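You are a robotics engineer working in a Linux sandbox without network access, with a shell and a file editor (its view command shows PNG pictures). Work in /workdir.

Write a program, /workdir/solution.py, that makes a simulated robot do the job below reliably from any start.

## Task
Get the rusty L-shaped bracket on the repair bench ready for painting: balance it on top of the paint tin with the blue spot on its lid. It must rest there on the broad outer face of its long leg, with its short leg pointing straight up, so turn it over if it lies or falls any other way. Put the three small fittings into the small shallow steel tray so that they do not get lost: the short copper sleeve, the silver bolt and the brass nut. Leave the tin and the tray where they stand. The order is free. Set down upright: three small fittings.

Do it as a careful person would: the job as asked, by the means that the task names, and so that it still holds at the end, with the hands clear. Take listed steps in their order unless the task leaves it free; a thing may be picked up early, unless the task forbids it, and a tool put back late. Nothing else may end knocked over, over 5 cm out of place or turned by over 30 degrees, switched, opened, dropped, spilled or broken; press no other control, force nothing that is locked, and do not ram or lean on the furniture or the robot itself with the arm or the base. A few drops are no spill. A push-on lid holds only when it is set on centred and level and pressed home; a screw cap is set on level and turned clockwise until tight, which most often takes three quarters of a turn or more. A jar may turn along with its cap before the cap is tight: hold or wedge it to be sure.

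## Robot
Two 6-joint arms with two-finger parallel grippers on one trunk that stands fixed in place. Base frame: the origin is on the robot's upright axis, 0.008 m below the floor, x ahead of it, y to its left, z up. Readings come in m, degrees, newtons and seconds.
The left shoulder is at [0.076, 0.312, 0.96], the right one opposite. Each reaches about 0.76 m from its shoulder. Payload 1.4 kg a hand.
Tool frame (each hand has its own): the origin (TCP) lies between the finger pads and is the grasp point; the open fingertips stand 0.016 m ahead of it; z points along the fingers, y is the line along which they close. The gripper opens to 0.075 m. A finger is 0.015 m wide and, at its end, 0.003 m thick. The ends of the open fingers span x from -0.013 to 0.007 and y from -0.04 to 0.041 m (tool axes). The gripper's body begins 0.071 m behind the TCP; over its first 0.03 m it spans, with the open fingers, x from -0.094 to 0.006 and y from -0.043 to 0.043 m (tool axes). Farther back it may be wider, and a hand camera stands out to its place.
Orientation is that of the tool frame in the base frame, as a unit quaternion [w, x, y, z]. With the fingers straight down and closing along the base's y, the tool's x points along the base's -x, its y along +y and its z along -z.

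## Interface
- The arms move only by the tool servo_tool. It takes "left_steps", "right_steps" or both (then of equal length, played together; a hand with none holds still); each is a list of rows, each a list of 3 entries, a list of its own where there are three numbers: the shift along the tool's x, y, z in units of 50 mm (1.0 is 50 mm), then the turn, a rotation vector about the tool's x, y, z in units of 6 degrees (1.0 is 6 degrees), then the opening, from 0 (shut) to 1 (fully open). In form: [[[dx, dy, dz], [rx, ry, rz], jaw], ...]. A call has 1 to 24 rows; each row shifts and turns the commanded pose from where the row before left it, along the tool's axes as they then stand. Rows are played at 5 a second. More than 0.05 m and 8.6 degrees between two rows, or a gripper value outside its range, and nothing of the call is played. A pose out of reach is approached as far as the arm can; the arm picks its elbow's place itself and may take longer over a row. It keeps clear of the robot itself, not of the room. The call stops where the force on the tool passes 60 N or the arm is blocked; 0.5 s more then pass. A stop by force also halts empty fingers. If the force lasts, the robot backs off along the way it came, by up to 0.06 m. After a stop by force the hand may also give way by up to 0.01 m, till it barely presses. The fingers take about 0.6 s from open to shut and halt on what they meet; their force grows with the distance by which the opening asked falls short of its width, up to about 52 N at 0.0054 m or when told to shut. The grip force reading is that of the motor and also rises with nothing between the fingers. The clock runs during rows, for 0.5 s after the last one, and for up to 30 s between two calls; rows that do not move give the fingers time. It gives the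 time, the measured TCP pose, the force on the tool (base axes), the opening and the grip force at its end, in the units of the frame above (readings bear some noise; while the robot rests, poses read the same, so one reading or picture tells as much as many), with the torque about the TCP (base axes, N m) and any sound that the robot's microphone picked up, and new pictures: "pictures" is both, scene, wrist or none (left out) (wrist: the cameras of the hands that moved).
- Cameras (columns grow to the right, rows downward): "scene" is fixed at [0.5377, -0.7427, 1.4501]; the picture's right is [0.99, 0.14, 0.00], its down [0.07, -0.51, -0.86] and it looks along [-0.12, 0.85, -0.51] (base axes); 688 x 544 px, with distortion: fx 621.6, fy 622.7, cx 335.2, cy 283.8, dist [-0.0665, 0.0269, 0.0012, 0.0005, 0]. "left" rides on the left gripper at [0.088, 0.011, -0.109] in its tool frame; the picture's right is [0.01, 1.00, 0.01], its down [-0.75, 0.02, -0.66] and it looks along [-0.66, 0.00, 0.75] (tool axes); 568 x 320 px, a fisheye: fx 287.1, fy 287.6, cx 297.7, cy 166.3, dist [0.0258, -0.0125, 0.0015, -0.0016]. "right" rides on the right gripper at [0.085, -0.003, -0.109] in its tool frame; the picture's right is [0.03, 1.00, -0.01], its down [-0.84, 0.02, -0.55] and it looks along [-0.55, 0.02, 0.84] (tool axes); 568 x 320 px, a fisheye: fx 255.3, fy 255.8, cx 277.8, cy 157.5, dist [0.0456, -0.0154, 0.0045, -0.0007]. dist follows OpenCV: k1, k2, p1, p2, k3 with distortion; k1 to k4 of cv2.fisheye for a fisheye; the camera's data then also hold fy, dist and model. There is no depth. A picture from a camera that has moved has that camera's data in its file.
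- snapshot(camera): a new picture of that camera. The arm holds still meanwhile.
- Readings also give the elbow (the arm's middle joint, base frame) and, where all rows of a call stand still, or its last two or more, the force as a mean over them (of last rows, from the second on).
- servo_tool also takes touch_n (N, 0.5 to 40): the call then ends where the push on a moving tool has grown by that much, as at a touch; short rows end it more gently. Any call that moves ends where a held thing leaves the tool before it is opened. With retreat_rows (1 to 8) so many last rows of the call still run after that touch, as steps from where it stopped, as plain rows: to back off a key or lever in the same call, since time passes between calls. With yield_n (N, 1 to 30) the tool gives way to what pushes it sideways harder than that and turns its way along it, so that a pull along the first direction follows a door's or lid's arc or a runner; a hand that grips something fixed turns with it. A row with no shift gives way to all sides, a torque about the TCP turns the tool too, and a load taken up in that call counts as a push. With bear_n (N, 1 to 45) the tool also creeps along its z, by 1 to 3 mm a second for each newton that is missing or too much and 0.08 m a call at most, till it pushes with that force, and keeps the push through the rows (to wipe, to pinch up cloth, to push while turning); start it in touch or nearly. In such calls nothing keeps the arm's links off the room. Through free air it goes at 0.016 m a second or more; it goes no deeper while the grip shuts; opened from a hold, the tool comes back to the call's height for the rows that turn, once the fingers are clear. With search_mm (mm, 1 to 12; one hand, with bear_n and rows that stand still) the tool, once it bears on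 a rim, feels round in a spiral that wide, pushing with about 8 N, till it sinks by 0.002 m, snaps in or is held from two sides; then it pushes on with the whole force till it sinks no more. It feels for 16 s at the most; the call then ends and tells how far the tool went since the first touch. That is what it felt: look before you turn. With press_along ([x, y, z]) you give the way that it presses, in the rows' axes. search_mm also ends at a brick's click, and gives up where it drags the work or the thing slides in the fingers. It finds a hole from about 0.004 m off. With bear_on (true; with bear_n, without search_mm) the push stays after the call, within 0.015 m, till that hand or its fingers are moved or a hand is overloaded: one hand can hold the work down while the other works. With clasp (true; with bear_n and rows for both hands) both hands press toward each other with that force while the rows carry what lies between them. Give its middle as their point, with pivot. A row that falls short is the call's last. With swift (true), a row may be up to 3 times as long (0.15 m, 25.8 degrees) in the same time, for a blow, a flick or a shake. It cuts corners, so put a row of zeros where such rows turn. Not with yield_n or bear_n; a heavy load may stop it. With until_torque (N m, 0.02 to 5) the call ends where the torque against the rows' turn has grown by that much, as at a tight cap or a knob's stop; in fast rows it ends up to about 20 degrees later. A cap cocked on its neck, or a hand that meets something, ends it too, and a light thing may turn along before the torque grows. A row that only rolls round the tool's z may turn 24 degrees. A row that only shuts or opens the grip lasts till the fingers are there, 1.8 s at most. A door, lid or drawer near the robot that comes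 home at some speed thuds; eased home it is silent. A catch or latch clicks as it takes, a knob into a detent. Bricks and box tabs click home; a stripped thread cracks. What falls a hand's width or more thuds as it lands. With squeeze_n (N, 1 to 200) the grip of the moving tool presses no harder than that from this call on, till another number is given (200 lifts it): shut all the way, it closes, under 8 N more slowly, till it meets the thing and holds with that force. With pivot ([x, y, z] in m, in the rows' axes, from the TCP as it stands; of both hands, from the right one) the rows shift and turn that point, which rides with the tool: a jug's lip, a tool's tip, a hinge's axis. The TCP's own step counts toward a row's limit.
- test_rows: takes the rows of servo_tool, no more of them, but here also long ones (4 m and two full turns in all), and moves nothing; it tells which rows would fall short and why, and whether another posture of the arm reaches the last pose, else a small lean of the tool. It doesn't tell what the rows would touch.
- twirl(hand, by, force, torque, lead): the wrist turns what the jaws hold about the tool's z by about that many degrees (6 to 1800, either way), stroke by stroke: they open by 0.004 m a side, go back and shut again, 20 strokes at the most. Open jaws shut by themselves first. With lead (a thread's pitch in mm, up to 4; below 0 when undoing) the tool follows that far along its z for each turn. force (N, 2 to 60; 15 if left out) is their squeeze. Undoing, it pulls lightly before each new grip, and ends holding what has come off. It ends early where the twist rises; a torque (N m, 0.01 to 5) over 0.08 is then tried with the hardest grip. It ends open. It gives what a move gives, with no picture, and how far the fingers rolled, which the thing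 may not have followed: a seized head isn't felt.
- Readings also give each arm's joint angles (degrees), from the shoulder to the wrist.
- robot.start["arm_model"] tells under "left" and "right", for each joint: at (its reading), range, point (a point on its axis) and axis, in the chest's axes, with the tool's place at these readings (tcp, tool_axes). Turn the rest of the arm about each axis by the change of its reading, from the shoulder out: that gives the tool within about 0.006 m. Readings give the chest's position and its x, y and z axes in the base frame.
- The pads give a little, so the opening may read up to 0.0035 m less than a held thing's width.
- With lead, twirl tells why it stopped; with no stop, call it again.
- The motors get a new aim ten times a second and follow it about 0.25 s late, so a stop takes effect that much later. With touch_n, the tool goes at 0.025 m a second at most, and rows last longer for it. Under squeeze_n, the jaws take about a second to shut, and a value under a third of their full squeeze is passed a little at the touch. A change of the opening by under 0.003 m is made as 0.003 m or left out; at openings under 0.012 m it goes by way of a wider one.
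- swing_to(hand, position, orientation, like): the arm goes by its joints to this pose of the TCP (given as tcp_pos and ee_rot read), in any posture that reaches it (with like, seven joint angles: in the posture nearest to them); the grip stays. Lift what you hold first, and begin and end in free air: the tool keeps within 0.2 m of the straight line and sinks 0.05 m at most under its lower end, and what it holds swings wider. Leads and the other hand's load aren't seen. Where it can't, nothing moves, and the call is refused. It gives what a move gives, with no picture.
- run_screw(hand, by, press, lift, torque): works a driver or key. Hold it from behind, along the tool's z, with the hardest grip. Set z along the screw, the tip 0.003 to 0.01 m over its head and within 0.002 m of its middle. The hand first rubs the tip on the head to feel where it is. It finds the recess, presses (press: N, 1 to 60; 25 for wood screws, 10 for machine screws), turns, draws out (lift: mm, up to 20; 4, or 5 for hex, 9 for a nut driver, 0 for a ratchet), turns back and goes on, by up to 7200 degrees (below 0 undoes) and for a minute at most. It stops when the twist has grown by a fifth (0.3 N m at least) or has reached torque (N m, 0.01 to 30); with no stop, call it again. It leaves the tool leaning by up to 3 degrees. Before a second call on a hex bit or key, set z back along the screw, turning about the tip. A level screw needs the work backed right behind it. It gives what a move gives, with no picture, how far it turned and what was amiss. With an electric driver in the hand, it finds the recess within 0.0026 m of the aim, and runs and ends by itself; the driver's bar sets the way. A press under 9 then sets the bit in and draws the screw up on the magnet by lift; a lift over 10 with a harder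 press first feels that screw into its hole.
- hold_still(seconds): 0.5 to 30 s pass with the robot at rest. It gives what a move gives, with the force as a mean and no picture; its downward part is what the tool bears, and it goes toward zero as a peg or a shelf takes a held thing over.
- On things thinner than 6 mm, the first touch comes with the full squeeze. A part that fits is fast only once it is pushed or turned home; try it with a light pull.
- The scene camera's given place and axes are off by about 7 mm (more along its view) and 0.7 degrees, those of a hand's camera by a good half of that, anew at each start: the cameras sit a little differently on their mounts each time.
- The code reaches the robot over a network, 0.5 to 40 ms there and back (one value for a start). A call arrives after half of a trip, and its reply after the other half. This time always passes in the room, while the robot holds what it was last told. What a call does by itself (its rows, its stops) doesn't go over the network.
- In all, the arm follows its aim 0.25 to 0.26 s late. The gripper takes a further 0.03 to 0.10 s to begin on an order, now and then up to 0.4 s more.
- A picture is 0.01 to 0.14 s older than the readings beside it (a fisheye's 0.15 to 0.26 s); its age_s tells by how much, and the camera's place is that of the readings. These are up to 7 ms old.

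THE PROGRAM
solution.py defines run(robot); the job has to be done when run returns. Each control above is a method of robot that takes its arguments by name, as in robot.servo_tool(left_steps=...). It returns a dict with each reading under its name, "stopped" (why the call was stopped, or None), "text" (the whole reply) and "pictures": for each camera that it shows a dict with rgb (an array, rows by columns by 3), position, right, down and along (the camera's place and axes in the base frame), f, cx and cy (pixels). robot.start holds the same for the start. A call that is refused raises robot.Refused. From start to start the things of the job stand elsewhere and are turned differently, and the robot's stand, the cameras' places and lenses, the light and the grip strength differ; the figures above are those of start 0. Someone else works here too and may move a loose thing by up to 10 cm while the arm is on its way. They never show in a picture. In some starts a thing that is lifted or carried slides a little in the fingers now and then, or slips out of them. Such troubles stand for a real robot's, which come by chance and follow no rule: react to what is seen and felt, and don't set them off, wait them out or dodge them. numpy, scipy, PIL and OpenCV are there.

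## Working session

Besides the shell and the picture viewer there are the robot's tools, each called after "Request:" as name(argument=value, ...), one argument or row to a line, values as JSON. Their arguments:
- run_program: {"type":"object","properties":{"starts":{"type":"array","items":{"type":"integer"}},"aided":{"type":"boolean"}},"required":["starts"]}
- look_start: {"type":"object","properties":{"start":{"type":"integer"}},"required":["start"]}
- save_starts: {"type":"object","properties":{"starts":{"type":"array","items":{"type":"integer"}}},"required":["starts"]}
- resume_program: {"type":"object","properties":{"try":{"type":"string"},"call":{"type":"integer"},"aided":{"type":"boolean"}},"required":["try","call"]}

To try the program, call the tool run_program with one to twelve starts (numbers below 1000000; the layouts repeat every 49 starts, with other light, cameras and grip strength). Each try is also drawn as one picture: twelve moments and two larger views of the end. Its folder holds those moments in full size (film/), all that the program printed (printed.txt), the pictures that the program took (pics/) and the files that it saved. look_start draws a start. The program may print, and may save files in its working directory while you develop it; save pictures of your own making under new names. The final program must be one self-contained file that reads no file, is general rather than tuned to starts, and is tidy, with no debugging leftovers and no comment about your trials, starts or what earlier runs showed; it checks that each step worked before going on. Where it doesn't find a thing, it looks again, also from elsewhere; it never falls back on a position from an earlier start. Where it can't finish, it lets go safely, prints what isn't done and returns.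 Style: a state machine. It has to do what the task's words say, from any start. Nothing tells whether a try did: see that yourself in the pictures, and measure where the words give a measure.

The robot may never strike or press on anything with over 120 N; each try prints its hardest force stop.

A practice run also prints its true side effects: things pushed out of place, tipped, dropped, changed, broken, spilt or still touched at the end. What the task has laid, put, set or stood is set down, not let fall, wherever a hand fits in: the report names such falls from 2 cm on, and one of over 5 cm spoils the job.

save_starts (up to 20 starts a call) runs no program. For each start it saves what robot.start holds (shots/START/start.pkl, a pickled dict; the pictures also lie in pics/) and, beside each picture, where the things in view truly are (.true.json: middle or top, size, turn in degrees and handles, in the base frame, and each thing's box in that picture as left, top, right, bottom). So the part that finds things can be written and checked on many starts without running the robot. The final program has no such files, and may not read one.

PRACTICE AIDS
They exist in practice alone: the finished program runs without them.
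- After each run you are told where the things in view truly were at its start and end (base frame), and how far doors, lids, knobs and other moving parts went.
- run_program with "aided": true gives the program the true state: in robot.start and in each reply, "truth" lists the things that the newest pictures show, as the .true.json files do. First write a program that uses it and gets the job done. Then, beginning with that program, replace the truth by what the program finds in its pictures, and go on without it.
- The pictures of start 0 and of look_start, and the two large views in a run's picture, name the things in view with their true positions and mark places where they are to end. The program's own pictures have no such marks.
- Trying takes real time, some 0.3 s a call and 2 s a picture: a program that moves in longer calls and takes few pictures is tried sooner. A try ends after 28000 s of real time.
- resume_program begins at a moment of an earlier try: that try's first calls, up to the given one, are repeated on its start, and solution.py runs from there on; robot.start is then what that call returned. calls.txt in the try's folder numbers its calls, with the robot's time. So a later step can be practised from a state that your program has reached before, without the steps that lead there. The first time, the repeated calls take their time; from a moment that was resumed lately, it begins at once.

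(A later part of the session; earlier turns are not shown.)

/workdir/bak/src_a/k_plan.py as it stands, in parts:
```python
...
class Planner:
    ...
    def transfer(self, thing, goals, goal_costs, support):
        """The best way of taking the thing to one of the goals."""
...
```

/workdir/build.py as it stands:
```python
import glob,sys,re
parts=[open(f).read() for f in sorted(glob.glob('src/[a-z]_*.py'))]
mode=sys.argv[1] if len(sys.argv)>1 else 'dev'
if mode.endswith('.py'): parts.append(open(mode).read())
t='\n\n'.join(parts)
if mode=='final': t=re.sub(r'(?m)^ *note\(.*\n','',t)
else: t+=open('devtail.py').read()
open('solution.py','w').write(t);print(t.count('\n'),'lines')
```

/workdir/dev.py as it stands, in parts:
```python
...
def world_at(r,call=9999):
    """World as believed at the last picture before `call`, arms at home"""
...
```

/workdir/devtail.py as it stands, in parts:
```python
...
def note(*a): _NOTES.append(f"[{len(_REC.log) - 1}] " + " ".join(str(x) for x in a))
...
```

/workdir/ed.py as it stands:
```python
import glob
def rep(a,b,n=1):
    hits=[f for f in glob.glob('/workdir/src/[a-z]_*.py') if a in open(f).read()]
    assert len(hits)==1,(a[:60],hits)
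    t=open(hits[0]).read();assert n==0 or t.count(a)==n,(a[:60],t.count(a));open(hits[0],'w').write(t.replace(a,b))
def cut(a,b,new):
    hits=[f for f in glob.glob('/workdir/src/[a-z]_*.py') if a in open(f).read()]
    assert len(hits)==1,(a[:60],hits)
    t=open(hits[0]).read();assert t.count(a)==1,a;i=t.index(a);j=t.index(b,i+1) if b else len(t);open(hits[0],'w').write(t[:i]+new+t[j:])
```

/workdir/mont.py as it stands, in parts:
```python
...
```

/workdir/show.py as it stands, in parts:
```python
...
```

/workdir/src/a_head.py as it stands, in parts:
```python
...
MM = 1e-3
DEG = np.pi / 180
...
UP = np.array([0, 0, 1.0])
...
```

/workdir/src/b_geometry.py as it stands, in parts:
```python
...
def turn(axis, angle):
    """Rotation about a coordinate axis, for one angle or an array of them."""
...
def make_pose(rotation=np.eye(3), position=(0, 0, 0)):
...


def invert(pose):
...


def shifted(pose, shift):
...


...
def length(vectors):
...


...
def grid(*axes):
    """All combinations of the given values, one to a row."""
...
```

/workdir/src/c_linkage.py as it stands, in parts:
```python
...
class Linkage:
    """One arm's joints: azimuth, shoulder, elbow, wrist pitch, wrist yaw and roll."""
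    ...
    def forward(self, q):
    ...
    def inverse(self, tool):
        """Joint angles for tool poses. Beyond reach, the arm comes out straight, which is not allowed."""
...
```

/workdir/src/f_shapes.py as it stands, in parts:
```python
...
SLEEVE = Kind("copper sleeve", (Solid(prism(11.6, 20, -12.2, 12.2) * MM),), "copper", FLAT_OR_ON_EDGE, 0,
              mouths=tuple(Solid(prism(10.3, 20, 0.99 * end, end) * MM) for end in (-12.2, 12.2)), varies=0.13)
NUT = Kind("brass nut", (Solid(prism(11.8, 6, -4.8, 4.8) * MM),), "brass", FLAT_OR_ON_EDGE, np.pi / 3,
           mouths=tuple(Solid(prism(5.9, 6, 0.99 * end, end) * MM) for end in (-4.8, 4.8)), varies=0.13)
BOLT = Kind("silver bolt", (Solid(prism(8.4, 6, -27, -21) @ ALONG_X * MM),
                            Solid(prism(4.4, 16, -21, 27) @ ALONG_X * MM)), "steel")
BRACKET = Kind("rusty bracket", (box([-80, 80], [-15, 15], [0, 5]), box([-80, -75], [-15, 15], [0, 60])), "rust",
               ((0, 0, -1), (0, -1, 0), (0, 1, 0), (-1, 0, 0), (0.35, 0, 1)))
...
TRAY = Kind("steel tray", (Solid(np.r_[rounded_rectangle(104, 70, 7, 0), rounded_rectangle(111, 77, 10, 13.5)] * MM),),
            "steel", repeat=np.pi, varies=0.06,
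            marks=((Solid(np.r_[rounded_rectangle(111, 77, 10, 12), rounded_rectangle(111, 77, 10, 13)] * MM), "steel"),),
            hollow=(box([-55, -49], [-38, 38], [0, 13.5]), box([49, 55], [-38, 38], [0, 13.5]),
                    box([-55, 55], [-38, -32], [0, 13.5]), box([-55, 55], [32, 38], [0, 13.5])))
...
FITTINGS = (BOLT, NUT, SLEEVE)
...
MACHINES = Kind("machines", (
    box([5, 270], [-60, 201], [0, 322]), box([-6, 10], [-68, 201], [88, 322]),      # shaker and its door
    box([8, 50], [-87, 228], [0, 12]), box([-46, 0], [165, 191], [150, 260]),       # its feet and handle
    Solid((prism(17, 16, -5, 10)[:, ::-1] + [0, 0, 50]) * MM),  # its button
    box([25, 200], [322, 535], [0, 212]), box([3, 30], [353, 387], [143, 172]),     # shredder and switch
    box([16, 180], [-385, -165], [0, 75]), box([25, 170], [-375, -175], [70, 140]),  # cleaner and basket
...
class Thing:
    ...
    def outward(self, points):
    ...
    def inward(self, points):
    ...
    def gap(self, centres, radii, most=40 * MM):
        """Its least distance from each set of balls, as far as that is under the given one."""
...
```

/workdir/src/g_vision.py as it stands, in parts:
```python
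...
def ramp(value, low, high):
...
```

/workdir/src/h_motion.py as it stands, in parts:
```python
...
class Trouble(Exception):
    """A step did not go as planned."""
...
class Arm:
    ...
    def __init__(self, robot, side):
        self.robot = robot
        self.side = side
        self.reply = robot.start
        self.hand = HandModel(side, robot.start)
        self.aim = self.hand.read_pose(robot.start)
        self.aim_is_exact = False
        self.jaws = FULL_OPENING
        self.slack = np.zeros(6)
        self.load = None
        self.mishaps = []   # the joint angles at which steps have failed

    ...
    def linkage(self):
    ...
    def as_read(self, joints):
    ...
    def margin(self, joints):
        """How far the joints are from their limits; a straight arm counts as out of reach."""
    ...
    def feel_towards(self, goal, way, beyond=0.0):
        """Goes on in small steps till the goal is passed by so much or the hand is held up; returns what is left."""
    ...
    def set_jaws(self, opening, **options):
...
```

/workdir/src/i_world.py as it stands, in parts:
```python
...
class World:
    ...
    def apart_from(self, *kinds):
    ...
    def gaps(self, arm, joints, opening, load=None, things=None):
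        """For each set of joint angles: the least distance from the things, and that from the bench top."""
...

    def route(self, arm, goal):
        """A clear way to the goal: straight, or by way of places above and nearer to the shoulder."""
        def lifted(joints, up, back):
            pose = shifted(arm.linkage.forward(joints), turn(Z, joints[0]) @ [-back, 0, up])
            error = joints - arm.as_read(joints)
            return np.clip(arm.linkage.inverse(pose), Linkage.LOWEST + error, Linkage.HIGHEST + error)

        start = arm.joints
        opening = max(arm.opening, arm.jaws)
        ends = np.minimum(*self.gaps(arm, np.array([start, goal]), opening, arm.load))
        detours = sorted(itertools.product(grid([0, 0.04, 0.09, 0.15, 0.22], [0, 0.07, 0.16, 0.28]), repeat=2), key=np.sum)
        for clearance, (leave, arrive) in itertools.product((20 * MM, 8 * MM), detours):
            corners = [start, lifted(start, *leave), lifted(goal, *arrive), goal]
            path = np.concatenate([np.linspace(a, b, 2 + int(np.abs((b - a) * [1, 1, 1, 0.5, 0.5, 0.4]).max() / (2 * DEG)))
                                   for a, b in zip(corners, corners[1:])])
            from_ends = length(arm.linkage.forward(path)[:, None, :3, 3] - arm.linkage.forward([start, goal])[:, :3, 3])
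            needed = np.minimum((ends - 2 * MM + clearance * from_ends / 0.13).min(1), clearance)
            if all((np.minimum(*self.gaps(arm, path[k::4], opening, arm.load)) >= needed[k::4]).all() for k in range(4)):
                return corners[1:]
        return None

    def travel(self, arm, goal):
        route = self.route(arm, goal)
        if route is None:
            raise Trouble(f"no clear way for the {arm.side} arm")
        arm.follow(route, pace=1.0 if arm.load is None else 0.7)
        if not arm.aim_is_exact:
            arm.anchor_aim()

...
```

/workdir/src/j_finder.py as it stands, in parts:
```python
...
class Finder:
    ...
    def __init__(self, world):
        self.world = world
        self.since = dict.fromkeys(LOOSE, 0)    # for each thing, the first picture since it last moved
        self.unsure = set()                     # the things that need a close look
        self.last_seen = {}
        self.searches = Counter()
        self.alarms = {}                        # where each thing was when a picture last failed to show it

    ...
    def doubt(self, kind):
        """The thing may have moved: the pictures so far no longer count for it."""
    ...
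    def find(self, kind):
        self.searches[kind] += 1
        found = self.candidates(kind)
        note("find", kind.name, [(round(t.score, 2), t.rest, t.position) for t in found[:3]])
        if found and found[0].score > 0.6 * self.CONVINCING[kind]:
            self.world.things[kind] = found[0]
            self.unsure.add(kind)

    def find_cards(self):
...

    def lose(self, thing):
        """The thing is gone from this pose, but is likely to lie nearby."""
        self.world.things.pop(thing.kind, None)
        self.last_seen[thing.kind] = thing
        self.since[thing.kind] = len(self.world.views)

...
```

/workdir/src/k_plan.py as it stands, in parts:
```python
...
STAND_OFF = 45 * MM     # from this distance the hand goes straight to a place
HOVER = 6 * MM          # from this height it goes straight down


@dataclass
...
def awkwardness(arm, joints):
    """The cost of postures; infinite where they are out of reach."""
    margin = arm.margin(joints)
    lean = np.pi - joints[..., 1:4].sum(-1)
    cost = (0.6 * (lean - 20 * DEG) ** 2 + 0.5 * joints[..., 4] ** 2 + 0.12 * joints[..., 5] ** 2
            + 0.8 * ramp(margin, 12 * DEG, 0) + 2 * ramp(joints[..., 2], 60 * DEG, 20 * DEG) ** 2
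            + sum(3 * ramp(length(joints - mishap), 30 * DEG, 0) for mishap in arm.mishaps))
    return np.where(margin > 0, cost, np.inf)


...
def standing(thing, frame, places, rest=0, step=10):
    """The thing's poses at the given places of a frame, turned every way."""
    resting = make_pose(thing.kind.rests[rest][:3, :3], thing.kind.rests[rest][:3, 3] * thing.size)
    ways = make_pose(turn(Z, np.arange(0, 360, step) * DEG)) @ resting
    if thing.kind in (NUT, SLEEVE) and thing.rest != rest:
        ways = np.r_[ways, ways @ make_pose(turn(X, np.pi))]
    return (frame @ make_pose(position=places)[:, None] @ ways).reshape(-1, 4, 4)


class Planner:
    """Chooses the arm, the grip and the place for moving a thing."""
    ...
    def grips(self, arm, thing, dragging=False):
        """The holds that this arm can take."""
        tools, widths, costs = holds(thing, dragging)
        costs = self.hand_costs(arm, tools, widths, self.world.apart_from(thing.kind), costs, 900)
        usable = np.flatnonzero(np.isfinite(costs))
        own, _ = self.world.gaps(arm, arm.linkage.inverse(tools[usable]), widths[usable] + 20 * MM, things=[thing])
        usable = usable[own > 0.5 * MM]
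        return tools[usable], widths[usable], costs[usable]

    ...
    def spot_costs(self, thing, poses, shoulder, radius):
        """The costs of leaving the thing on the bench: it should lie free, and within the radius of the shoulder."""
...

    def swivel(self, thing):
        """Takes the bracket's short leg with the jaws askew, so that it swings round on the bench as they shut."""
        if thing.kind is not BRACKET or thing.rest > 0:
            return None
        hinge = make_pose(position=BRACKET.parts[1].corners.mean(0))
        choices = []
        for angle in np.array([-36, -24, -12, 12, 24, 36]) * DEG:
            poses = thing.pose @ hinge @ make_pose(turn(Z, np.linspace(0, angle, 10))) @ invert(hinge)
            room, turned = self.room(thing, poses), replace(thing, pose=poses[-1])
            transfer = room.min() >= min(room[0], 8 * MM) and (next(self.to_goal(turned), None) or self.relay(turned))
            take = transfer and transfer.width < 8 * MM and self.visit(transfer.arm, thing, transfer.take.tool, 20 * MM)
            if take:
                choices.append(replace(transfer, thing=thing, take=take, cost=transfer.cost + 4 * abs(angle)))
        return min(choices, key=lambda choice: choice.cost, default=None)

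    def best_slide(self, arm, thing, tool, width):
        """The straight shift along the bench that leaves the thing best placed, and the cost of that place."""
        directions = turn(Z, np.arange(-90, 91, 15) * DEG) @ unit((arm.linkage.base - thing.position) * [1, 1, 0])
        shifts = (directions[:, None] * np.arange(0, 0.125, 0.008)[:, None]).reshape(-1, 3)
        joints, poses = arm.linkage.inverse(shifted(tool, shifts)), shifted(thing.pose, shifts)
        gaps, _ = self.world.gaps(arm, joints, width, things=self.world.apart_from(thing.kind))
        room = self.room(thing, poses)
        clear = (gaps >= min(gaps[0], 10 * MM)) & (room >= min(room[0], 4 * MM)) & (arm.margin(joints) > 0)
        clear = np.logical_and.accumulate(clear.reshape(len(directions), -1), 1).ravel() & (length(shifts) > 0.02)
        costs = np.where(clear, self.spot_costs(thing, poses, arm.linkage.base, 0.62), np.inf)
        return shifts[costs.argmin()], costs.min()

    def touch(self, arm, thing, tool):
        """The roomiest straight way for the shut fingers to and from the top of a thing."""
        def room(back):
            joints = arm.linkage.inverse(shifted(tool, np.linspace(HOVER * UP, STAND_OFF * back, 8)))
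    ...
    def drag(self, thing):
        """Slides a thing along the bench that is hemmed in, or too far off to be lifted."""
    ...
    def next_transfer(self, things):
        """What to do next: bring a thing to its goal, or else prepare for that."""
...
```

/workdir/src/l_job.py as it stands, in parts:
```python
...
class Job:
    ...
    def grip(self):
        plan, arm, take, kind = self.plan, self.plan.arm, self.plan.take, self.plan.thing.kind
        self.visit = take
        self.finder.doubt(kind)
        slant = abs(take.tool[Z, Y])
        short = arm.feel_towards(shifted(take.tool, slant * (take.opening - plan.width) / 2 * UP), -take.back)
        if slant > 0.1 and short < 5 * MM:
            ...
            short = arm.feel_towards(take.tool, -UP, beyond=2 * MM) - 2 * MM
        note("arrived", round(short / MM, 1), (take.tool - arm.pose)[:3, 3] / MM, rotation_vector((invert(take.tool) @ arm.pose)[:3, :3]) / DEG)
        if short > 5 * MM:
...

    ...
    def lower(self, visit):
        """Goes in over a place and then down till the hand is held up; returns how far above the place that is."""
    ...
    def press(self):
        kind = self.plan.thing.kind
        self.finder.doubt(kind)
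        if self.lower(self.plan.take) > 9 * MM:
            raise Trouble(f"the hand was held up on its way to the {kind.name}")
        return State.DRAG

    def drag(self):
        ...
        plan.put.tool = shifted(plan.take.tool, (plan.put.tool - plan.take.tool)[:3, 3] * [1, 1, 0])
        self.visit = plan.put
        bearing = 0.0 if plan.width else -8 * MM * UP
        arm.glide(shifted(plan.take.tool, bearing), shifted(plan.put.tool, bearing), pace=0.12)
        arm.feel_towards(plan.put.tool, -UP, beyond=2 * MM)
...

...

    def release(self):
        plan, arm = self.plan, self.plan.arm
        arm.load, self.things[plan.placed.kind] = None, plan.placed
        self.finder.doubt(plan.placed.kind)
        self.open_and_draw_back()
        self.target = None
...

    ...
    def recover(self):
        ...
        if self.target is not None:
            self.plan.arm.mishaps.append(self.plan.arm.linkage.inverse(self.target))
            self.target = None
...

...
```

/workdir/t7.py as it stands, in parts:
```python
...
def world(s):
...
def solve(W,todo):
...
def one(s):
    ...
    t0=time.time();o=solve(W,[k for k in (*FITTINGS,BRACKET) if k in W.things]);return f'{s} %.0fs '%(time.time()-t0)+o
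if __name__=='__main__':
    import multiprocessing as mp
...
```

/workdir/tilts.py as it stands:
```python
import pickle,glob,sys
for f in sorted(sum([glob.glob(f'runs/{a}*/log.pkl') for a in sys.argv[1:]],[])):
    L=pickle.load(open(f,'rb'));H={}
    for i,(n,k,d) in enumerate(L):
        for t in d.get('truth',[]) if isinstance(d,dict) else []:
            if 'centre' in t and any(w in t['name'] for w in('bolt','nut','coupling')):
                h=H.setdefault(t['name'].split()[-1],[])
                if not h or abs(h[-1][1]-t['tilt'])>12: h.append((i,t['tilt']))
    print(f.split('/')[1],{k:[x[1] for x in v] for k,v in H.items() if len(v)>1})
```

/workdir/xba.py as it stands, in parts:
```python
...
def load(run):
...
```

```bash
cd /workdir && sed -i "s/t\['tilt'\]/t.get('tilt',0)/g" tilts.py && python tilts.py 015 016 018 020; sed -n 114,150p dev.py; cat > t22.py <<'E'
from dev import *
W=world_at('020_start15',209)
W=W[0] if isinstance(W,tuple) else W
P=Planner(W);t=P.drag(W.things[BOLT]);a=t.arm
q=a.linkage.inverse(t.take.outside);print(q/DEG,t.take.back,a.joints/DEG,(t.put.tool-t.take.tool)[:3,3])
print(W.gaps(a,np.array([a.joints,q]),0.0),W.route(a,q))
for up in (0,.04,.09,.15):
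  for back in (0,.07,.16):
    pose=shifted(a.linkage.forward(q),turn(Z,q[0])@[-back,0,up]);e=q-a.as_read(q);g=np.clip(a.linkage.inverse(pose),Linkage.LOWEST+e,Linkage.HIGHEST+e)
    print(up,back,(g/DEG).round(),(W.gaps(a,np.linspace(q,g,8),0.0)[0]*1e3).round(),(W.gaps(a,np.linspace(g,a.joints,12),0.0)[0]*1e3).round())
E
python t22.py
```

```text
015_start2 {'bolt': [4, 19, 3, 20, 3, 29, 3, 30, 3, 18, 3]}
015_start3 {}
015_start5 {}
015_start6 {}
015_start7 {}
015_start9 {}
016_start14 {}
016_start16 {}
016_start19 {}
016_start32 {}
016_start40 {'bolt': [4, 19, 4]}
016_start8 {'bolt': [4, 20, 6]}
018_start28 {'bolt': [4, 60]}
018_start33 {'bolt': [4, 17, 4], 'nut': [0, 25, 2]}
018_start35 {}
018_start40 {'bolt': [4, 60, 120, 176, 120]}
018_start44 {}
018_start47 {}
020_start14 {'coupling': [0, 89, 124, 179]}
020_start15 {}
020_start19 {}
020_start28 {'bolt': [4, 60, 176, 120]}
020_start35 {}
020_start40 {}
def _obj(c,d): o=object.__new__(c);o.__dict__.update(d);return o
def snaps(r):
    """views with .call .load .things .truth .h"""
    out=[];cur={}
    for s in pickle.load(open(f'/workdir/runs/{r}/snap.pkl','rb')):
        v=s['view']
            h=v['hand'];v=_obj(View,v);v.hand=_obj(HandModel,{**h,'nominal':Linkage(h['nominal']),'lens':_obj(Lens,h['lens'])})
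        v.tints=v.tints.astype(np.float32);v.call=s['call'];v.h=s['h'];cur={**cur,**s['truth']};v.truth=cur;v.shown=set(s['truth'])
        v.things={KINDS[n]:Thing(KINDS[n],*p) for n,p in s['things'].items()}
        v.load=s['load'] and Thing(KINDS[s['load'][0]],v.tool@s['load'][1],s['load'][2]);out.append(v)
    return out
def world_at(r,call=9999):
    """World as believed at the last picture before `call`, arms at home"""
    V=[v for v in snaps(r) if v.call<=call];W=World(Replay(r));W.calibration.height=V[-1].h;W.things.update(V[-1].things)
    for a in W.arms:
        a.hand=[v.hand for v in V if v.hand.side==a.side][-1]
        P=a.linkage.forward(W.home(a));a.reply=dict(a.reply,**{a.side+'_tcp_pos':P[:3,3],a.side+'_ee_rot':np.roll(Rotation.from_matrix(P[:3,:3]).as_quat(),1)})
    W.views.extend(V);return W
[10.029 59.903 28.069 54.054  1.529 91.957] [-0.182 -0.024  0.983] [-34.702  -8.531  83.497  76.514  -0.162   0.443] [ 0.006 -0.023  0.   ]
(array([0.04 , 0.005]), array([0.139, 0.054])) None
0 0 [10. 60. 28. 54.  2. 92.] [5. 5. 5. 5. 5. 5. 5. 5.] [  5. -11.  29.  40.  40.  40.  40.  40.  40.  40.  40.  40.]
0 0.07 [10. 34. 73. 34.  2. 92.] [  5.   1.  -6. -12. -11. -21. -28. -30.] [-30. -10.  24.  40.  40.  40.  40.  40.  40.  40.  40.  40.]
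0 0.16 [ 10.  14. 102.  26.   2.  92.] [  5.  -6.  -8. -14. -14. -19. -32. -39.] [-39.  -8.  24.  38.  40.  40.  40.  40.  40.  40.  40.  40.]
0.04 0 [10. 63. 19. 65.  2. 92.] [ 5.  5.  4.  2.  1. -1. -3. -5.] [-5. -0. 36. 40. 40. 40. 40. 40. 40. 40. 40. 40.]
0.04 0.07 [10. 35. 64. 44.  2. 92.] [  5.  -1.  -8. -12.  -3.  -2.   2.   5.] [ 5. 14. 33. 40. 40. 40. 40. 40. 40. 40. 40. 40.]
0.04 0.16 [10. 13. 94. 35.  2. 92.] [  5.  -7.  -6.  -1.   3.  -2. -15. -28.] [-28.  -4.  26.  40.  40.  40.  40.  40.  40.  40.  40.  40.]
0.09 0 [10. 58. 19. 70.  2. 92.] [ 5.  3. -1. -5. -7. -2.  2.  4.] [ 4. 21. 40. 40. 40. 40. 40. 40. 40. 40. 40. 40.]
0.09 0.07 [10. 38. 46. 58.  2. 92.] [ 5. -2. -5.  2.  4.  2. 11. 12.] [12. 39. 40. 40. 40. 40. 40. 40. 40. 40. 40. 40.]
0.09 0.16 [10. 13. 83. 46.  2. 92.] [ 5. -9.  3.  4. 10. 13. 14. 17.] [17. 26. 32. 40. 40. 40. 40. 40. 40. 40. 40. 40.]
0.15 0 [10. 53. 19. 75.  2. 92.] [ 5.  0. -6.  2.  1.  4.  2. 11.] [11. 34. 40. 40. 40. 40. 40. 40. 40. 40. 40. 40.]
0.15 0.07 [10. 49. 19. 79.  2. 92.] [ 5. -2.  0.  1.  3.  9. 12. 12.] [12. 40. 40. 40. 40. 40. 40. 40. 40. 40. 40. 40.]
0.15 0.16 [10. 17. 63. 61.  2. 92.] [ 5. -6.  4. 11. 13. 14. 26. 40.] [40. 40. 40. 40. 40. 40. 40. 40. 40. 40. 40. 40.]
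```

```bash
cd /workdir && python show.py 020_start28 2 | awk -F'[][]' '($2>=302 && $2<=322)||($2>=561&&$2<=590)' | cut -c1-150; python t13.py 020_start28 309 323 bolt | cut -c1-130;  python t13.py 020_start28 574 584 bolt | cut -c1-130
```

```text
[302] confirm tin 0.0 0.86 0.0 [0.403 -1.5 0]
[302] inspect bolt [0.51,0,0.51,0,0.51,0,0.33,0] [1.0,1.0,[0.682,0.009,0.912],[-1.2,-1.6,-0]]
[302] plan bolt 0 tray left 11.3 w 9 [[-30,71,21,38,-28,-41],35,-0.28,[-8,46,61,63,55,59],25,-0.28]
[307] confirm tin 0.59 0.86 0.37 [0.066 -1.2 0]
[307] confirm bolt 0.26 0.51 1.0 [1.5 0.831 0]
[321] arrived -2.3 [-0.753 0.592 0.268] [0.08 -1.3 -0.18]
[322] shut 0.0142 0.0087 33.2
[322] TROUBLE the fingers did not meet the bolt as they should
[561] inspect bolt [0.5,0,0.5,0,0.5,0,0.36,0] [1.0,0.98,[0.682,0.018,0.913],[-1.1,-1.3,-0]]
[561] plan bolt 0 tray left 11.7 w 9 [[-29,67,29,33,-26,-39],35,-0.28,[-8,47,60,64,55,59],25,-0.28]
[566] confirm tin 0.62 0.86 0.33 [-0.944 -0.549 0]
[566] confirm bolt 0.3 0.5 1.0 [-1.7 -0.643 0]
[577] arrived -1.7 [-1.0 0.107 -0.313] [-0.41 -0.759 0.098]
[578] shut 0.0099 0.0086 31.4
[580] in hand bolt 0.4 0.38 0.41 [1.1 0.155 -0.119] [-3.1 1.6 3.3]
[585] in hand bolt 0.41 0.38 0.4 [4.8 -0.49 -8.3] [-1.6 -0.107 6.5]
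[585] confirm tray 0.61 0.84 0.91 [-0.172 -3.2 0]
[585] confirm sleeve 0.71 0.57 0.86 [-1.0 -2.2 0]
[585] confirm nut 0.67 0.69 1.0 [-1.2 -2.1 0]
309 servo l 5 [9.1 1.5 7.9] t 686.7 [667.2   3.8 945.5] [2.5, -1.1, 0.5] 0.035 0.0   
310 servo l 3 [ 2.2 -1.3  3.8] t 687.9 [670.4  -0.1 953.3] [-2.9, 2.8, 1.3] 0.035 0.1   
311 servo l 3 [4.6 2.1 5. ] t 689.0 [672.2  -2.  948.5] [-2.3, 1.9, 1.3] 0.035 0.0   
312 servo l 2 [3.  2.5 3.3] t 690.0 [671.9   0.6 938. ] [4.7, -3.0, 1.9] 0.035 0.2   
313 servo l 1 [ 0.6 -1.5  2.3] t 690.7 [674.4   0.1 941.5] [-4.7, 3.4, -0.1] 0.035 0.1   
314 servo l 1 [2.  0.1 0.9] t 691.5 [675.1  -0.5 939.4] [-2.8, 2.0, 1.2] 0.035 0.0   
315 servo l 1 [2.  0.2 0.9] t 692.2 [674.8  -1.2 940.1] [0.6, 0.3, 1.0] 0.035 0.0   
316 servo l 1 [1.8 0.7 1.1] t 693.0 [673.7  -0.8 938.2] [-8.9, 5.3, 1.6] 0.035 0.3   
317 servo l 1 [ 1.  -0.2  1.6] t 693.7 [675.1  -0.9 939.2] [-4.6, 2.9, 0.6] 0.035 0.1   
318 servo l 3 [0. 0. 0.] t 695.3 [676.9  -2.9 936.8] [-4.8, 3.8, 0.7] 0.0142 53.8   
319 servo l 1 [ 1.8  2.  -0.1] t 696.0 [675.2  -3.  935. ] [8.6, -5.6, 1.1] 0.0142 54.1   
320 servo l 1 [1.2 1.8 0.9] t 696.8 [674.6  -2.3 933.1] [6.2, -4.2, 3.3] 0.0142 54.5   
321 servo l 1 [1.1 1.2 1.1] t 697.5 [675.5  -2.  933. ] [7.7, -4.8, 3.6] 0.0142 54.1   
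322 servo l 3 [0. 0. 0.] t 698.6 [675.   -2.5 933. ] [4.9, -3.4, 3.5] 0.0142 33.2   
323 servo l 3 [0. 0. 0.] t 700.0 [674.5  -3.8 934.6] [-7.0, 4.1, -1.3] 0.035 0.1   
574 servo l 3 [0. 0. 0.] t 1294.0 [675.4   4.9 933.7] [6.2, -2.6, 1.0] 0.0135 0.0   
575 servo l 1 [1.4 0.5 1.3] t 1294.7 [675.4   4.8 933.6] [2.4, -1.7, 1.3] 0.0135 0.4   
576 servo l 1 [1.4 0.6 1.3] t 1295.5 [676.9   5.  932.7] [7.1, -4.4, 3.8] 0.0135 1.0   
577 servo l 1 [2.  0.7 0.4] t 1296.2 [676.8   4.7 932.3] [7.7, -3.9, 2.2] 0.0135 0.3   
578 servo l 3 [0. 0. 0.] t 1297.6 [675.6   5.2 933.4] [6.1, -2.3, 3.4] 0.0099 31.4   
579 servo l 7 [-35.1  -2.2 -34.7] t 1299.5 [662.3  15.6 960.4] [9.7, -5.9, 1.1] 0.0099 31.2   
580 servo l 2 [0. 0. 0.] t 1300.5 [662.3  15.5 960.2] [5.0, -2.5, -0.4] 0.0099 31.6  [('ge bolt', [0.678, 0.018, 0.94], 14.0, 114)
581 servo l 15 [ 39.7  67.9 -49. ] t 1305.7 [589.7  87.7 957.7] [11.7, -5.0, 1.5] 0.0099 31.5   
582 servo l 15 [ 49.4 -32.3 -44.3] t 1309.2 [523.2 130.  965.5] [13.7, 1.0, 2.5] 0.0099 33.2   
583 servo l 3 [-7.5 -2.2 -2.6] t 1310.4 [524.5 129.7 978.9] [-4.1, -0.3, -2.8] 0.0099 32.9   
584 servo l 2 [ 1.5 -0.1  2.9] t 1311.3 [523.9 128.4 975.6] [4.4, 1.2, 1.1] 0.0099 32.5   
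```

```bash
cd /workdir && cat > te.py <<'E'
from ed import *
# no flips; track the top end
rep('''    if thing.kind in (NUT, SLEEVE) and thing.rest != rest:
        ways = np.r_[ways, ways @ make_pose(turn(X, np.pi))]
''','')
rep('''        self.last_seen = {}
''','''        self.last_seen = {}
        self.last_at_rest = {}                  # each thing as it was last measured or set down
''')
rep('''            things[kind] = found[0]
            self.searches[kind] = 0
''','''            things[kind] = self.last_at_rest[kind] = self.right_way_round(found[0])
            self.searches[kind] = 0
''')
rep('''    def lose(self, thing):''','''    def right_way_round(self, thing):
        """The two ends of a sleeve or nut look alike. Its top falls away from where it stood."""
        before = self.last_at_rest.get(thing.kind)
        if before is None or not thing.kind.mouths or thing.rest == 0:
            return thing
        top = before.pose[:3, Z] if before.rest else (thing.position - before.position) * [1, 1, 0]
        return thing if top @ thing.pose[:3, Z] > 0 else replace(thing, pose=thing.pose @ make_pose(turn(Y, np.pi)))

    def lose(self, thing):''')
rep('''        arm.load, self.things[plan.placed.kind] = None, plan.placed
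        self.finder.doubt(plan.placed.kind)
''','''        arm.load, self.things[kind] = None, plan.placed
        if not plan.dragged:
            self.finder.last_at_rest[kind] = plan.placed
        self.finder.doubt(kind)
''')
rep('''    def release(self):
        plan, arm = self.plan, self.plan.arm
''','''    def release(self):
        plan, arm, kind = self.plan, self.plan.arm, self.plan.thing.kind
''')
# firm press
rep('''        kind = self.plan.thing.kind
        self.finder.doubt(kind)
        if self.lower(self.plan.take) > 9 * MM:
            raise Trouble(f"the hand was held up on its way to the {kind.name}")
''','''        arm, take, kind = self.plan.arm, self.plan.take, self.plan.thing.kind
        self.finder.doubt(kind)
        if self.lower(take) > 9 * MM:
            raise Trouble(f"the hand was held up on its way to the {kind.name}")
        arm.feel_towards(shifted(take.tool, -BEARING * UP), -UP)
''')
rep("bearing = 0.0 if plan.width else -8 * MM * UP","bearing = 0.0 if plan.width else -BEARING * UP")
rep('''        self.visit = plan.put
        bearing''','''        self.visit = plan.put
        arm.tried.append(arm.joints)
        bearing''')
rep('''HOVER = 6 * MM          # from this height it goes straight down
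''','''HOVER = 6 * MM          # from this height it goes straight down
BEARING = 11 * MM       # so much too low it aims, to press on a thing with a few newtons
''')
rep("self.mishaps = []   # the joint angles at which steps have failed","self.tried = []     # joint angles not to be chosen again soon, as where steps have failed")
rep("sum(3 * ramp(length(joints - mishap), 30 * DEG, 0) for mishap in arm.mishaps))","sum(3 * ramp(length(joints - tried), 30 * DEG, 0) for tried in arm.tried))")
rep("self.plan.arm.mishaps.append","self.plan.arm.tried.append")
# along the axis
rep('''        costs = np.where(clear, self.spot_costs(thing, poses, arm.linkage.base, 0.62), np.inf)
''','''        costs = np.where(clear, self.spot_costs(thing, poses, arm.linkage.base, 0.62), np.inf)
        if width == 0 and (thing.kind is BOLT or thing.rest):
            # Under a finger, a round thing rolls unless it goes lengthwise.
            across = length(np.cross(directions, thing.pose[:3, X if thing.kind is BOLT else Z]))
            costs += np.repeat(across + 12 * ramp(across, 0.52, 0.8), len(shifts) // len(directions))
''')
rep("np.arange(-90, 91, 15) * DEG) @ unit","np.arange(-90, 91, 10) * DEG) @ unit")
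# swivel
cut('    def swivel(self, thing):','            room, turned','''    def swivel(self, thing):
        """Takes the bracket's short leg or the bolt's shank with the jaws askew, so that it swings round as they shut."""
        if thing.kind not in (BRACKET, BOLT) or thing.rest > 0:
            return None
        hinge = make_pose(position=thing.outward(thing.kind.parts[1].corners).mean(0))
        choices = []
        for angle in np.array([-36, -24, -12, 12, 24, 36]) * DEG:
            poses = hinge @ make_pose(turn(Z, np.linspace(0, angle, 10))) @ invert(hinge) @ thing.pose
''')
rep("transfer.width < 8 * MM and","transfer.width < 10 * MM and")
rep("widths[usable] + 20 * MM, things=[thing])","widths[usable] + spare, things=[thing])")
rep("        own, _ = self.world.gaps(","        spare = (20 if thing.kind is BRACKET else 4) * MM\n        own, _ = self.world.gaps(")
# way out
rep('''    def route(self, arm, goal):
        """A clear way to the goal: straight, or by way of places above and nearer to the shoulder."""
''','''    def clearance(self, arm, joints):
        return np.minimum(*self.gaps(arm, np.array(joints), max(arm.opening, arm.jaws), arm.load))

    def way_out(self, arm, joints, steps):
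        """Joint angles that lead from a tight place to a roomier one."""
        way = [joints]
        for _ in range(steps):
            tries = way[-1] + self.random.normal(size=(100, 6)) * [2, 3, 5, 6, 6, 12] * DEG
            tries = np.r_[[way[-1]], tries[arm.margin(tries) > 0]]
            room = self.clearance(arm, np.linspace(way[-1], tries, 6).reshape(-1, 6)).reshape(6, -1)
            way.append(tries[np.argmax(np.where(room.min(0) > room[0, 0] - 0.5 * MM, room[-1], -np.inf))])
        return way

    def detour(self, arm, start, goal, wanted):
        """A clear way: straight, or by way of places above and nearer to the shoulder."""
''')
cut('''        start = arm.joints
        opening = max''','    def travel','''        ends = self.clearance(arm, [start, goal])
        lifts = grid([0, 0.04, 0.09, 0.15, 0.22], [0, 0.07, 0.16, 0.28])
        for leave, arrive in sorted(itertools.product(lifts, repeat=2), key=np.sum):
            corners = [start, lifted(start, *leave), lifted(goal, *arrive), goal]
            path = np.concatenate([np.linspace(a, b, 2 + int(np.abs((b - a) * [1, 1, 1, 0.5, 0.5, 0.4]).max() / (2 * DEG)))
                                   for a, b in zip(corners, corners[1:])])
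            from_ends = length(arm.linkage.forward(path)[:, None, :3, 3] - arm.linkage.forward([start, goal])[:, :3, 3])
            needed = np.minimum((ends - 2 * MM + wanted * from_ends / 0.13).min(1), wanted)
            if all((self.clearance(arm, path[k::4]) >= needed[k::4]).all() for k in range(4)):
                return corners[1:3]
        return None

    def route(self, arm, goal):
        for steps, wanted in ((0, 20 * MM), (4, 20 * MM), (0, 8 * MM), (6, 8 * MM)):
            leaving, arriving = (self.way_out(arm, end, steps) for end in (arm.joints, goal))
            between = self.detour(arm, leaving[-1], arriving[-1], wanted)
            if between is not None:
                return leaving[1:] + between + arriving[::-1]
        return None

''')
E
python te.py; cat > t22.py <<'E'
from dev import *
W=world_at('020_start15',209)
P=Planner(W);t=P.drag(W.things[BOLT]);a=t.arm
q=a.linkage.inverse(t.take.outside);t0=time.time();r=W.route(a,q);print(time.time()-t0,(np.array(r)/DEG).round(),W.clearance(a,r))
t=P.next_transfer([W.things[BOLT]]);print(t.dragged,t.cost,t.arm.linkage.inverse(t.take.tool)/DEG,t.take.opening,W.route(t.arm,t.arm.linkage.inverse(t.take.outside)) is not None)
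E
python t22.py; python t7.py 15 14 19 28 35 40
```

```text
4.620060920715332 [[-35.  -9.  83.  77.  -0.   0.]
 [-35.  -9.  83.  77.  -0.   0.]
 [-35.  -9.  83.  77.  -0.   0.]
 [-35.  -9.  83.  77.  -0.   0.]
 [-35.  -9.  83.  77.  -0.   0.]
 [  3.  52.  28.  26.  -1.  98.]
 [  3.  52.  28.  26.  -1.  98.]
 [  6.  52.  29.  37.   0. 101.]
 [  7.  57.  28.  39.   5. 111.]
 [ 10.  62.  22.  44.   8.  81.]
 [ 10.  60.  28.  54.   2.  92.]] [0.04  0.04  0.04  0.04  0.04  0.04  0.04  0.034 0.028 0.021 0.005]
False 6.252270296845024 [  9.415  59.14   41.502  31.176 -17.318  -4.517] 0.046 True
15 54s nut0L w20 p16 s0 o26/26 c3.9 | sle0L w23 p40 s0 o26/10 c3.5 | bra0R w30 p46 s0 o26/26 c5.3 | bol0R w9 p50 s16 o37/10 c11.3
14 53s nut0L w20 p40 s0 o26/26 c3.6 | bra0R w5 p36 s0 o26/26 c0.5 | bol0L w9 p37 s8 o37/10 c7.5 | DRAG sle0L w0 p60 s60 o0/0 c2.2 | sle0L w23 p40 s0 o26/16 c2.6
19 50s nut0L w20 p48 s0 o26/10 c8.5 | sle0L w23 p58 s0 o26/26 c6.4 | bra0R w5 p66 s0 o26/26 c2.8 | DRAG bol0L w0 p64 s64 o0/0 c2.1 | bol0L w9 p48 s0 o26/10 c4.0
28 55s nut0L w20 p40 s0 o26/26 c3.6 | sle0L w23 p32 s0 o26/10 c3.2 | bra0R w5 p54 s0 o26/26 c0.7 | DRAG bol0L w0 p64 s64 o0/0 c8.3 | bol0L w9 p56 s-16 o37/16 c13.1
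35 51s nut0L w20 p40 s0 o26/26 c3.6 | sle0L w23 p40 s0 o26/16 c3.4 | bra0R w5 p46 s0 o26/26 c0.5 | DRAG bol0L w0 p64 s64 o0/0 c8.5 | bol0L w9 p32 s0 o26/26 c3.4
40 50s nut0L w20 p40 s0 o26/26 c3.5 | bra0R w30 p68 s0 o26/26 c9.3 | DRAG bol0L w0 p64 s-64 o0/0 c2.9 | bol0L w9 p50 s16 o26/10 c9.3 | DRAG sle0L w0 p70 s-70 o0/0 c4.2 | sle0L w23 p50 s0 o26/10 c2.8
```

```bash
cd /workdir && cat > te.py <<'E'
from ed import *
rep("cost=transfer.cost + 4 * abs(angle)))","cost=cost))")
rep("""            if take:
                choices.append(replace(transfer, thing=thing""","""            if take:
                cost = transfer.cost + 4 * abs(angle) + 15 * abs(take.tool[Z, Y])
                choices.append(replace(transfer, thing=thing""")
cut("        slant = abs(take.tool[Z, Y])\n        short =",'        note("arrived"','''        # Jaws that close on a slant come lower as they narrow.
        spare, slant = take.opening - plan.width, abs(take.tool[Z, Y])
        short = arm.feel_towards(shifted(take.tool, slant * spare / 2 * UP), -take.back)
        while slant > 0.1 and spare > 5 * MM and short < 5 * MM:
            spare = max(spare - 12 * MM, 5 * MM)
            arm.set_jaws(plan.width + spare)
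            short = arm.feel_towards(shifted(take.tool, slant * spare / 2 * UP), -UP, beyond=2 * MM)
''')
E
python te.py; cat > moved.py <<'E'
import pickle,glob,sys,numpy as np
for f in sorted(sum([glob.glob(f'runs/{a}*/log.pkl') for a in sys.argv[1:]],[])):
    L=pickle.load(open(f,'rb'));H={};o=[];near={}
    for i,(n,k,d) in enumerate(L):
        if not isinstance(d,dict): continue
        if d.get('stopped') and 'left the' in d['stopped']: o.append(('slip',i))
        for name,(j,t) in H.items():
            for s in('left','right'):
                if s+'_tcp_pos' in d: near[name]=min(near.get(name,9),np.linalg.norm(np.subtract(d[s+'_tcp_pos'],t['centre'])))
        for t in d.get('truth',[]):
            if 'centre' in t and any(w in t['name'] for w in('bolt','nut','coupling','bracket','tin','tray','stand')):
                if t['name'] in H:
                    j,p=H[t['name']];m=np.linalg.norm(np.subtract(p['centre'],t['centre']))
                    if m>.015 and near[t['name']]>(.1 if 'brack' in t['name'] else .04): o.append((t['name'],j,i,round(m*1e3),t['yaw']-p['yaw'],round(near[t['name']],2)))
                H[t['name']]=(i,t);near[t['name']]=min(np.linalg.norm(np.subtract(d[s+'_tcp_pos'],t['centre'])) for s in('left','right') if s+'_tcp_pos' in d)
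    print(f.split('/')[1],o)
E
python moved.py 011 012 013 014 015 016 018 020 2>&1 | grep -v "\[\]"; ls runs | wc -l
```

```text
011_start19 [('large coupling', 39, 40, 63, -5.0, np.float64(0.1))]
013_start1 [('large coupling', 65, 66, 98, 1.0, np.float64(0.06)), ('slip', 233)]
014_start1 [('slip', 273)]
015_start5 [('large coupling', 124, 125, 71, -1.0, np.float64(0.09)), ('bedroom paint tin', 252, 253, 16, -5.0, np.float64(0.16)), ('slip', 254)]
015_start6 [('large brass nut', 71, 72, 76, -9.0, np.float64(0.08)), ('slip', 293)]
016_start14 [('large coupling', 206, 207, 77, 2.0, np.float64(0.07))]
016_start40 [('large bolt', 165, 166, 54, -3.0, np.float64(0.05))]
018_start35 [('large bolt', 207, 208, 65, 2.0, np.float64(0.09))]
018_start40 [('large bolt', 166, 167, 45, -30.0, np.float64(0.05))]
020_start28 [('large coupling', 61, 62, 87, -17.0, np.float64(0.07))]
020_start35 [('slip', 173)]
53
```

```bash
cd /workdir && cat > t23.py <<'E'
"""planner coverage with a fitting moved"""
from t7 import *
def case(n):
    R=np.random.default_rng(n);s=n%49;W=world(s)
    if W is None or TRAY not in W.things: return None
    ks=[k for k in FITTINGS if k in W.things];k=ks[R.integers(len(ks))];t=W.things[k];P=Planner(W)
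    for _ in range(50):
        m=replace(t,pose=shifted(t.pose,turn(Z,R.uniform(0,6.28))[:,0]*R.uniform(.05,.1)))
        if P.room(m,m.pose[None])[0]>.008 and W.things[MACHINES].inward(m.position)[0]>-.32: break
    else: return None
    for o in ks: del W.things[o]
    W.things[k]=m;return W,k,s
def one(n):
    c=case(n)
    if c is None: return None
    W,k,s=c;m=W.things[k];d=min(length((m.position-a.linkage.base)[:2]) for a in W.arms)
    near=min(W.apart_from(k),key=lambda o:o.gap(m.outward(m.kind.skin)[None],0.,.3)[0]);g=near.gap(m.outward(m.kind.skin)[None],0.,.3)[0]
    o=solve(W,[k])
    return f'{n} r{d:.3f} {near.kind.name} {g*1e3:.0f} b{W.things[MACHINES].inward(m.position)[:2]} '+o if 'DRAG' in o or 'FAIL' in o else 'ok'
if __name__=='__main__':
    import multiprocessing as mp
    n=0
    for o in mp.Pool(2).imap(one,range(*map(int,sys.argv[1:3])) if sys.argv[1]!='l' else map(int,sys.argv[2:])):
        if o=='ok': n+=1
        elif o: print(o,flush=True)
    print(n,'ok')
E
time timeout 570 python t23.py 0 196
```

```text
0 r0.717 machines 24 b[ 0.035 -0.123] DRAG sle0L w0 p68 s68 o0/0 c1.9 | sle0R w23 p56 s0 o26/26 c6.3
real	9m30.009s
user	0m0.307s
sys	0m0.058s
```

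```bash
cd /workdir && pkill -f t23.py; free -m | head -2; timeout 200 python -c "
import faulthandler;faulthandler.dump_traceback_later(150)
from t23 import *
for n in range(1,12):
    t0=time.time();print(n,one(n),round(time.time()-t0),flush=True)
"
```

```text
               total        used        free      shared  buff/cache   available
Mem:            3984         437        3388          13         388        3546
1 ok 20
2 ok 27
3 ok 27
4 ok 25
5 ok 20
6 ok 19
7 ok 20
8 ok 16
9 ok 20Timeout (0:02:30)!
Thread 0x00007f5538cc0780 (most recent call first):
  File "/workdir/src/h_motion.py", line 103 in balls
  File "/workdir/src/i_world.py", line 38 in gaps
  File "/workdir/src/k_plan.py", line 177 in visit
  File "/workdir/src/k_plan.py", line 203 in transfers
  File "/workdir/src/k_plan.py", line 257 in best_to_goal
  File "/workdir/src/k_plan.py", line 368 in next_transfer
  File "/workdir/t7.py", line 27 in solve
  File "/workdir/t23.py", line 18 in one
  File "<string>", line 5 in <module>
```

```bash
cd /workdir && sed -i 's/^def case(n):/Planner.to_follow=lambda s,t:[]\ndef case(n):/' t23.py && time timeout 570 python t23.py 0 392
```

```text
0 r0.717 machines 24 b[ 0.035 -0.123] DRAG sle0L w0 p68 s68 o0/0 c1.9 | sle0R w23 p48 s0 o26/26 c1.0
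68 r0.691 machines 71 b[-0.084  0.079] DRAG nut0L w0 p62 s62 o0/0 c1.5 | nut0L w20 p48 s0 o26/16 c1.2
75 r0.604 machines 35 b[-0.038  0.241] DRAG nut0L w0 p62 s62 o0/0 c0.7 | nut0L w20 p36 s0 o26/26 c0.3
89 r0.735 machines 20 b[-0.026  0.103] DRAG sle0L w0 p70 s-70 o0/0 c1.1 | sle0L w23 p46 s0 o26/26 c0.4
117 r0.731 machines 17 b[-0.039  0.089] DRAG bol0L w0 p64 s-64 o0/0 c3.3 | bol0L w9 p52 s-8 o26/26 c3.3
126 r0.760 machines 24 b[-0.028 -0.125]  FAIL ['silver bolt']
131 r0.617 machines 27 b[-0.033  0.148] DRAG nut0L w0 p60 s-60 o0/0 c0.7 | nut0L w20 p40 s0 o26/26 c0.2
141 r0.628 machines 35 b[-0.041  0.19 ] DRAG nut0L w0 p60 s60 o0/0 c0.7 | nut0L w20 p36 s0 o26/26 c0.2
160 r0.595 paint tin 10 b[-0.083 -0.152] DRAG bol0L w0 p60 s-60 o0/0 c1.9 | bol0L w9 p40 s0 o26/26 c1.3
174 r0.706 machines 20 b[-0.025 -0.076] DRAG nut0R w0 p60 s-60 o0/0 c0.8 | STOP nut0R w20 p48 s0 o26/26 c2.2 | nut0L w20 p24 s0 o26/26 c0.0
215 r0.744 machines 25 b[-0.031  0.067] DRAG sle0L w0 p70 s-70 o0/0 c2.8 | sle0L w23 p54 s0 o26/26 c2.5
220 r0.669 machines 34 b[0.05  0.274] DRAG sle0L w0 p68 s68 o0/0 c1.3 | sle0L w23 p36 s0 o26/26 c0.4
231 r0.740 machines 18 b[ 0.062 -0.135] DRAG bol0L w0 p64 s-64 o0/0 c16.9 | DRAG bol0L w0 p62 s62 o0/0 c2.9 | bol0L w9 p40 s0 o26/26 c0.6
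249 r0.723 machines 11 b[0.072 0.227] DRAG sle0L w0 p70 s-70 o0/0 c7.4 | DRAG sle0L w0 p62 s-62 o0/0 c1.8 | sle0L w23 p40 s0 o26/26 c0.3
273 r0.725 machines 39 b[-0.05  -0.182]  FAIL ['silver bolt']
278 r0.629 machines 15 b[-0.021  0.151] DRAG nut0L w0 p60 s-60 o0/0 c0.9 | nut0L w20 p40 s0 o26/26 c0.2
285 r0.741 machines 14 b[-0.02   0.105] DRAG sle0L w0 p70 s-70 o0/0 c1.5 | sle0L w23 p46 s0 o26/26 c0.4
367 r0.690 machines 28 b[0.07  0.267] DRAG sle0L w0 p70 s-70 o0/0 c4.2 | sle0L w23 p40 s0 o26/26 c0.5
370 r0.697 machines 35 b[-0.045 -0.041] DRAG nut0R w0 p62 s62 o0/0 c0.8 | STOP nut0R w20 p48 s0 o26/26 c2.2 | nut0L w20 p24 s0 o26/26 c0.0
375 r0.711 machines 16 b[-0.027 -0.236] DRAG bol0L w0 p60 s60 o0/0 c1.6 | bol0L w9 p49 s-8 o26/26 c1.7
383 r0.758 machines 20 b[-0.023 -0.126] DRAG bol0L w0 p64 s-64 o0/0 c4.6 | bol0L w9 p54 s16 o26/16 c5.3
315 ok
real	8m57.754s
user	16m8.930s
sys	1m18.695s
```

```bash
cd /workdir && python build.py dev && mkdir -p bak/src_021 && cp src/* bak/src_021/
```

```text
2197 lines
```

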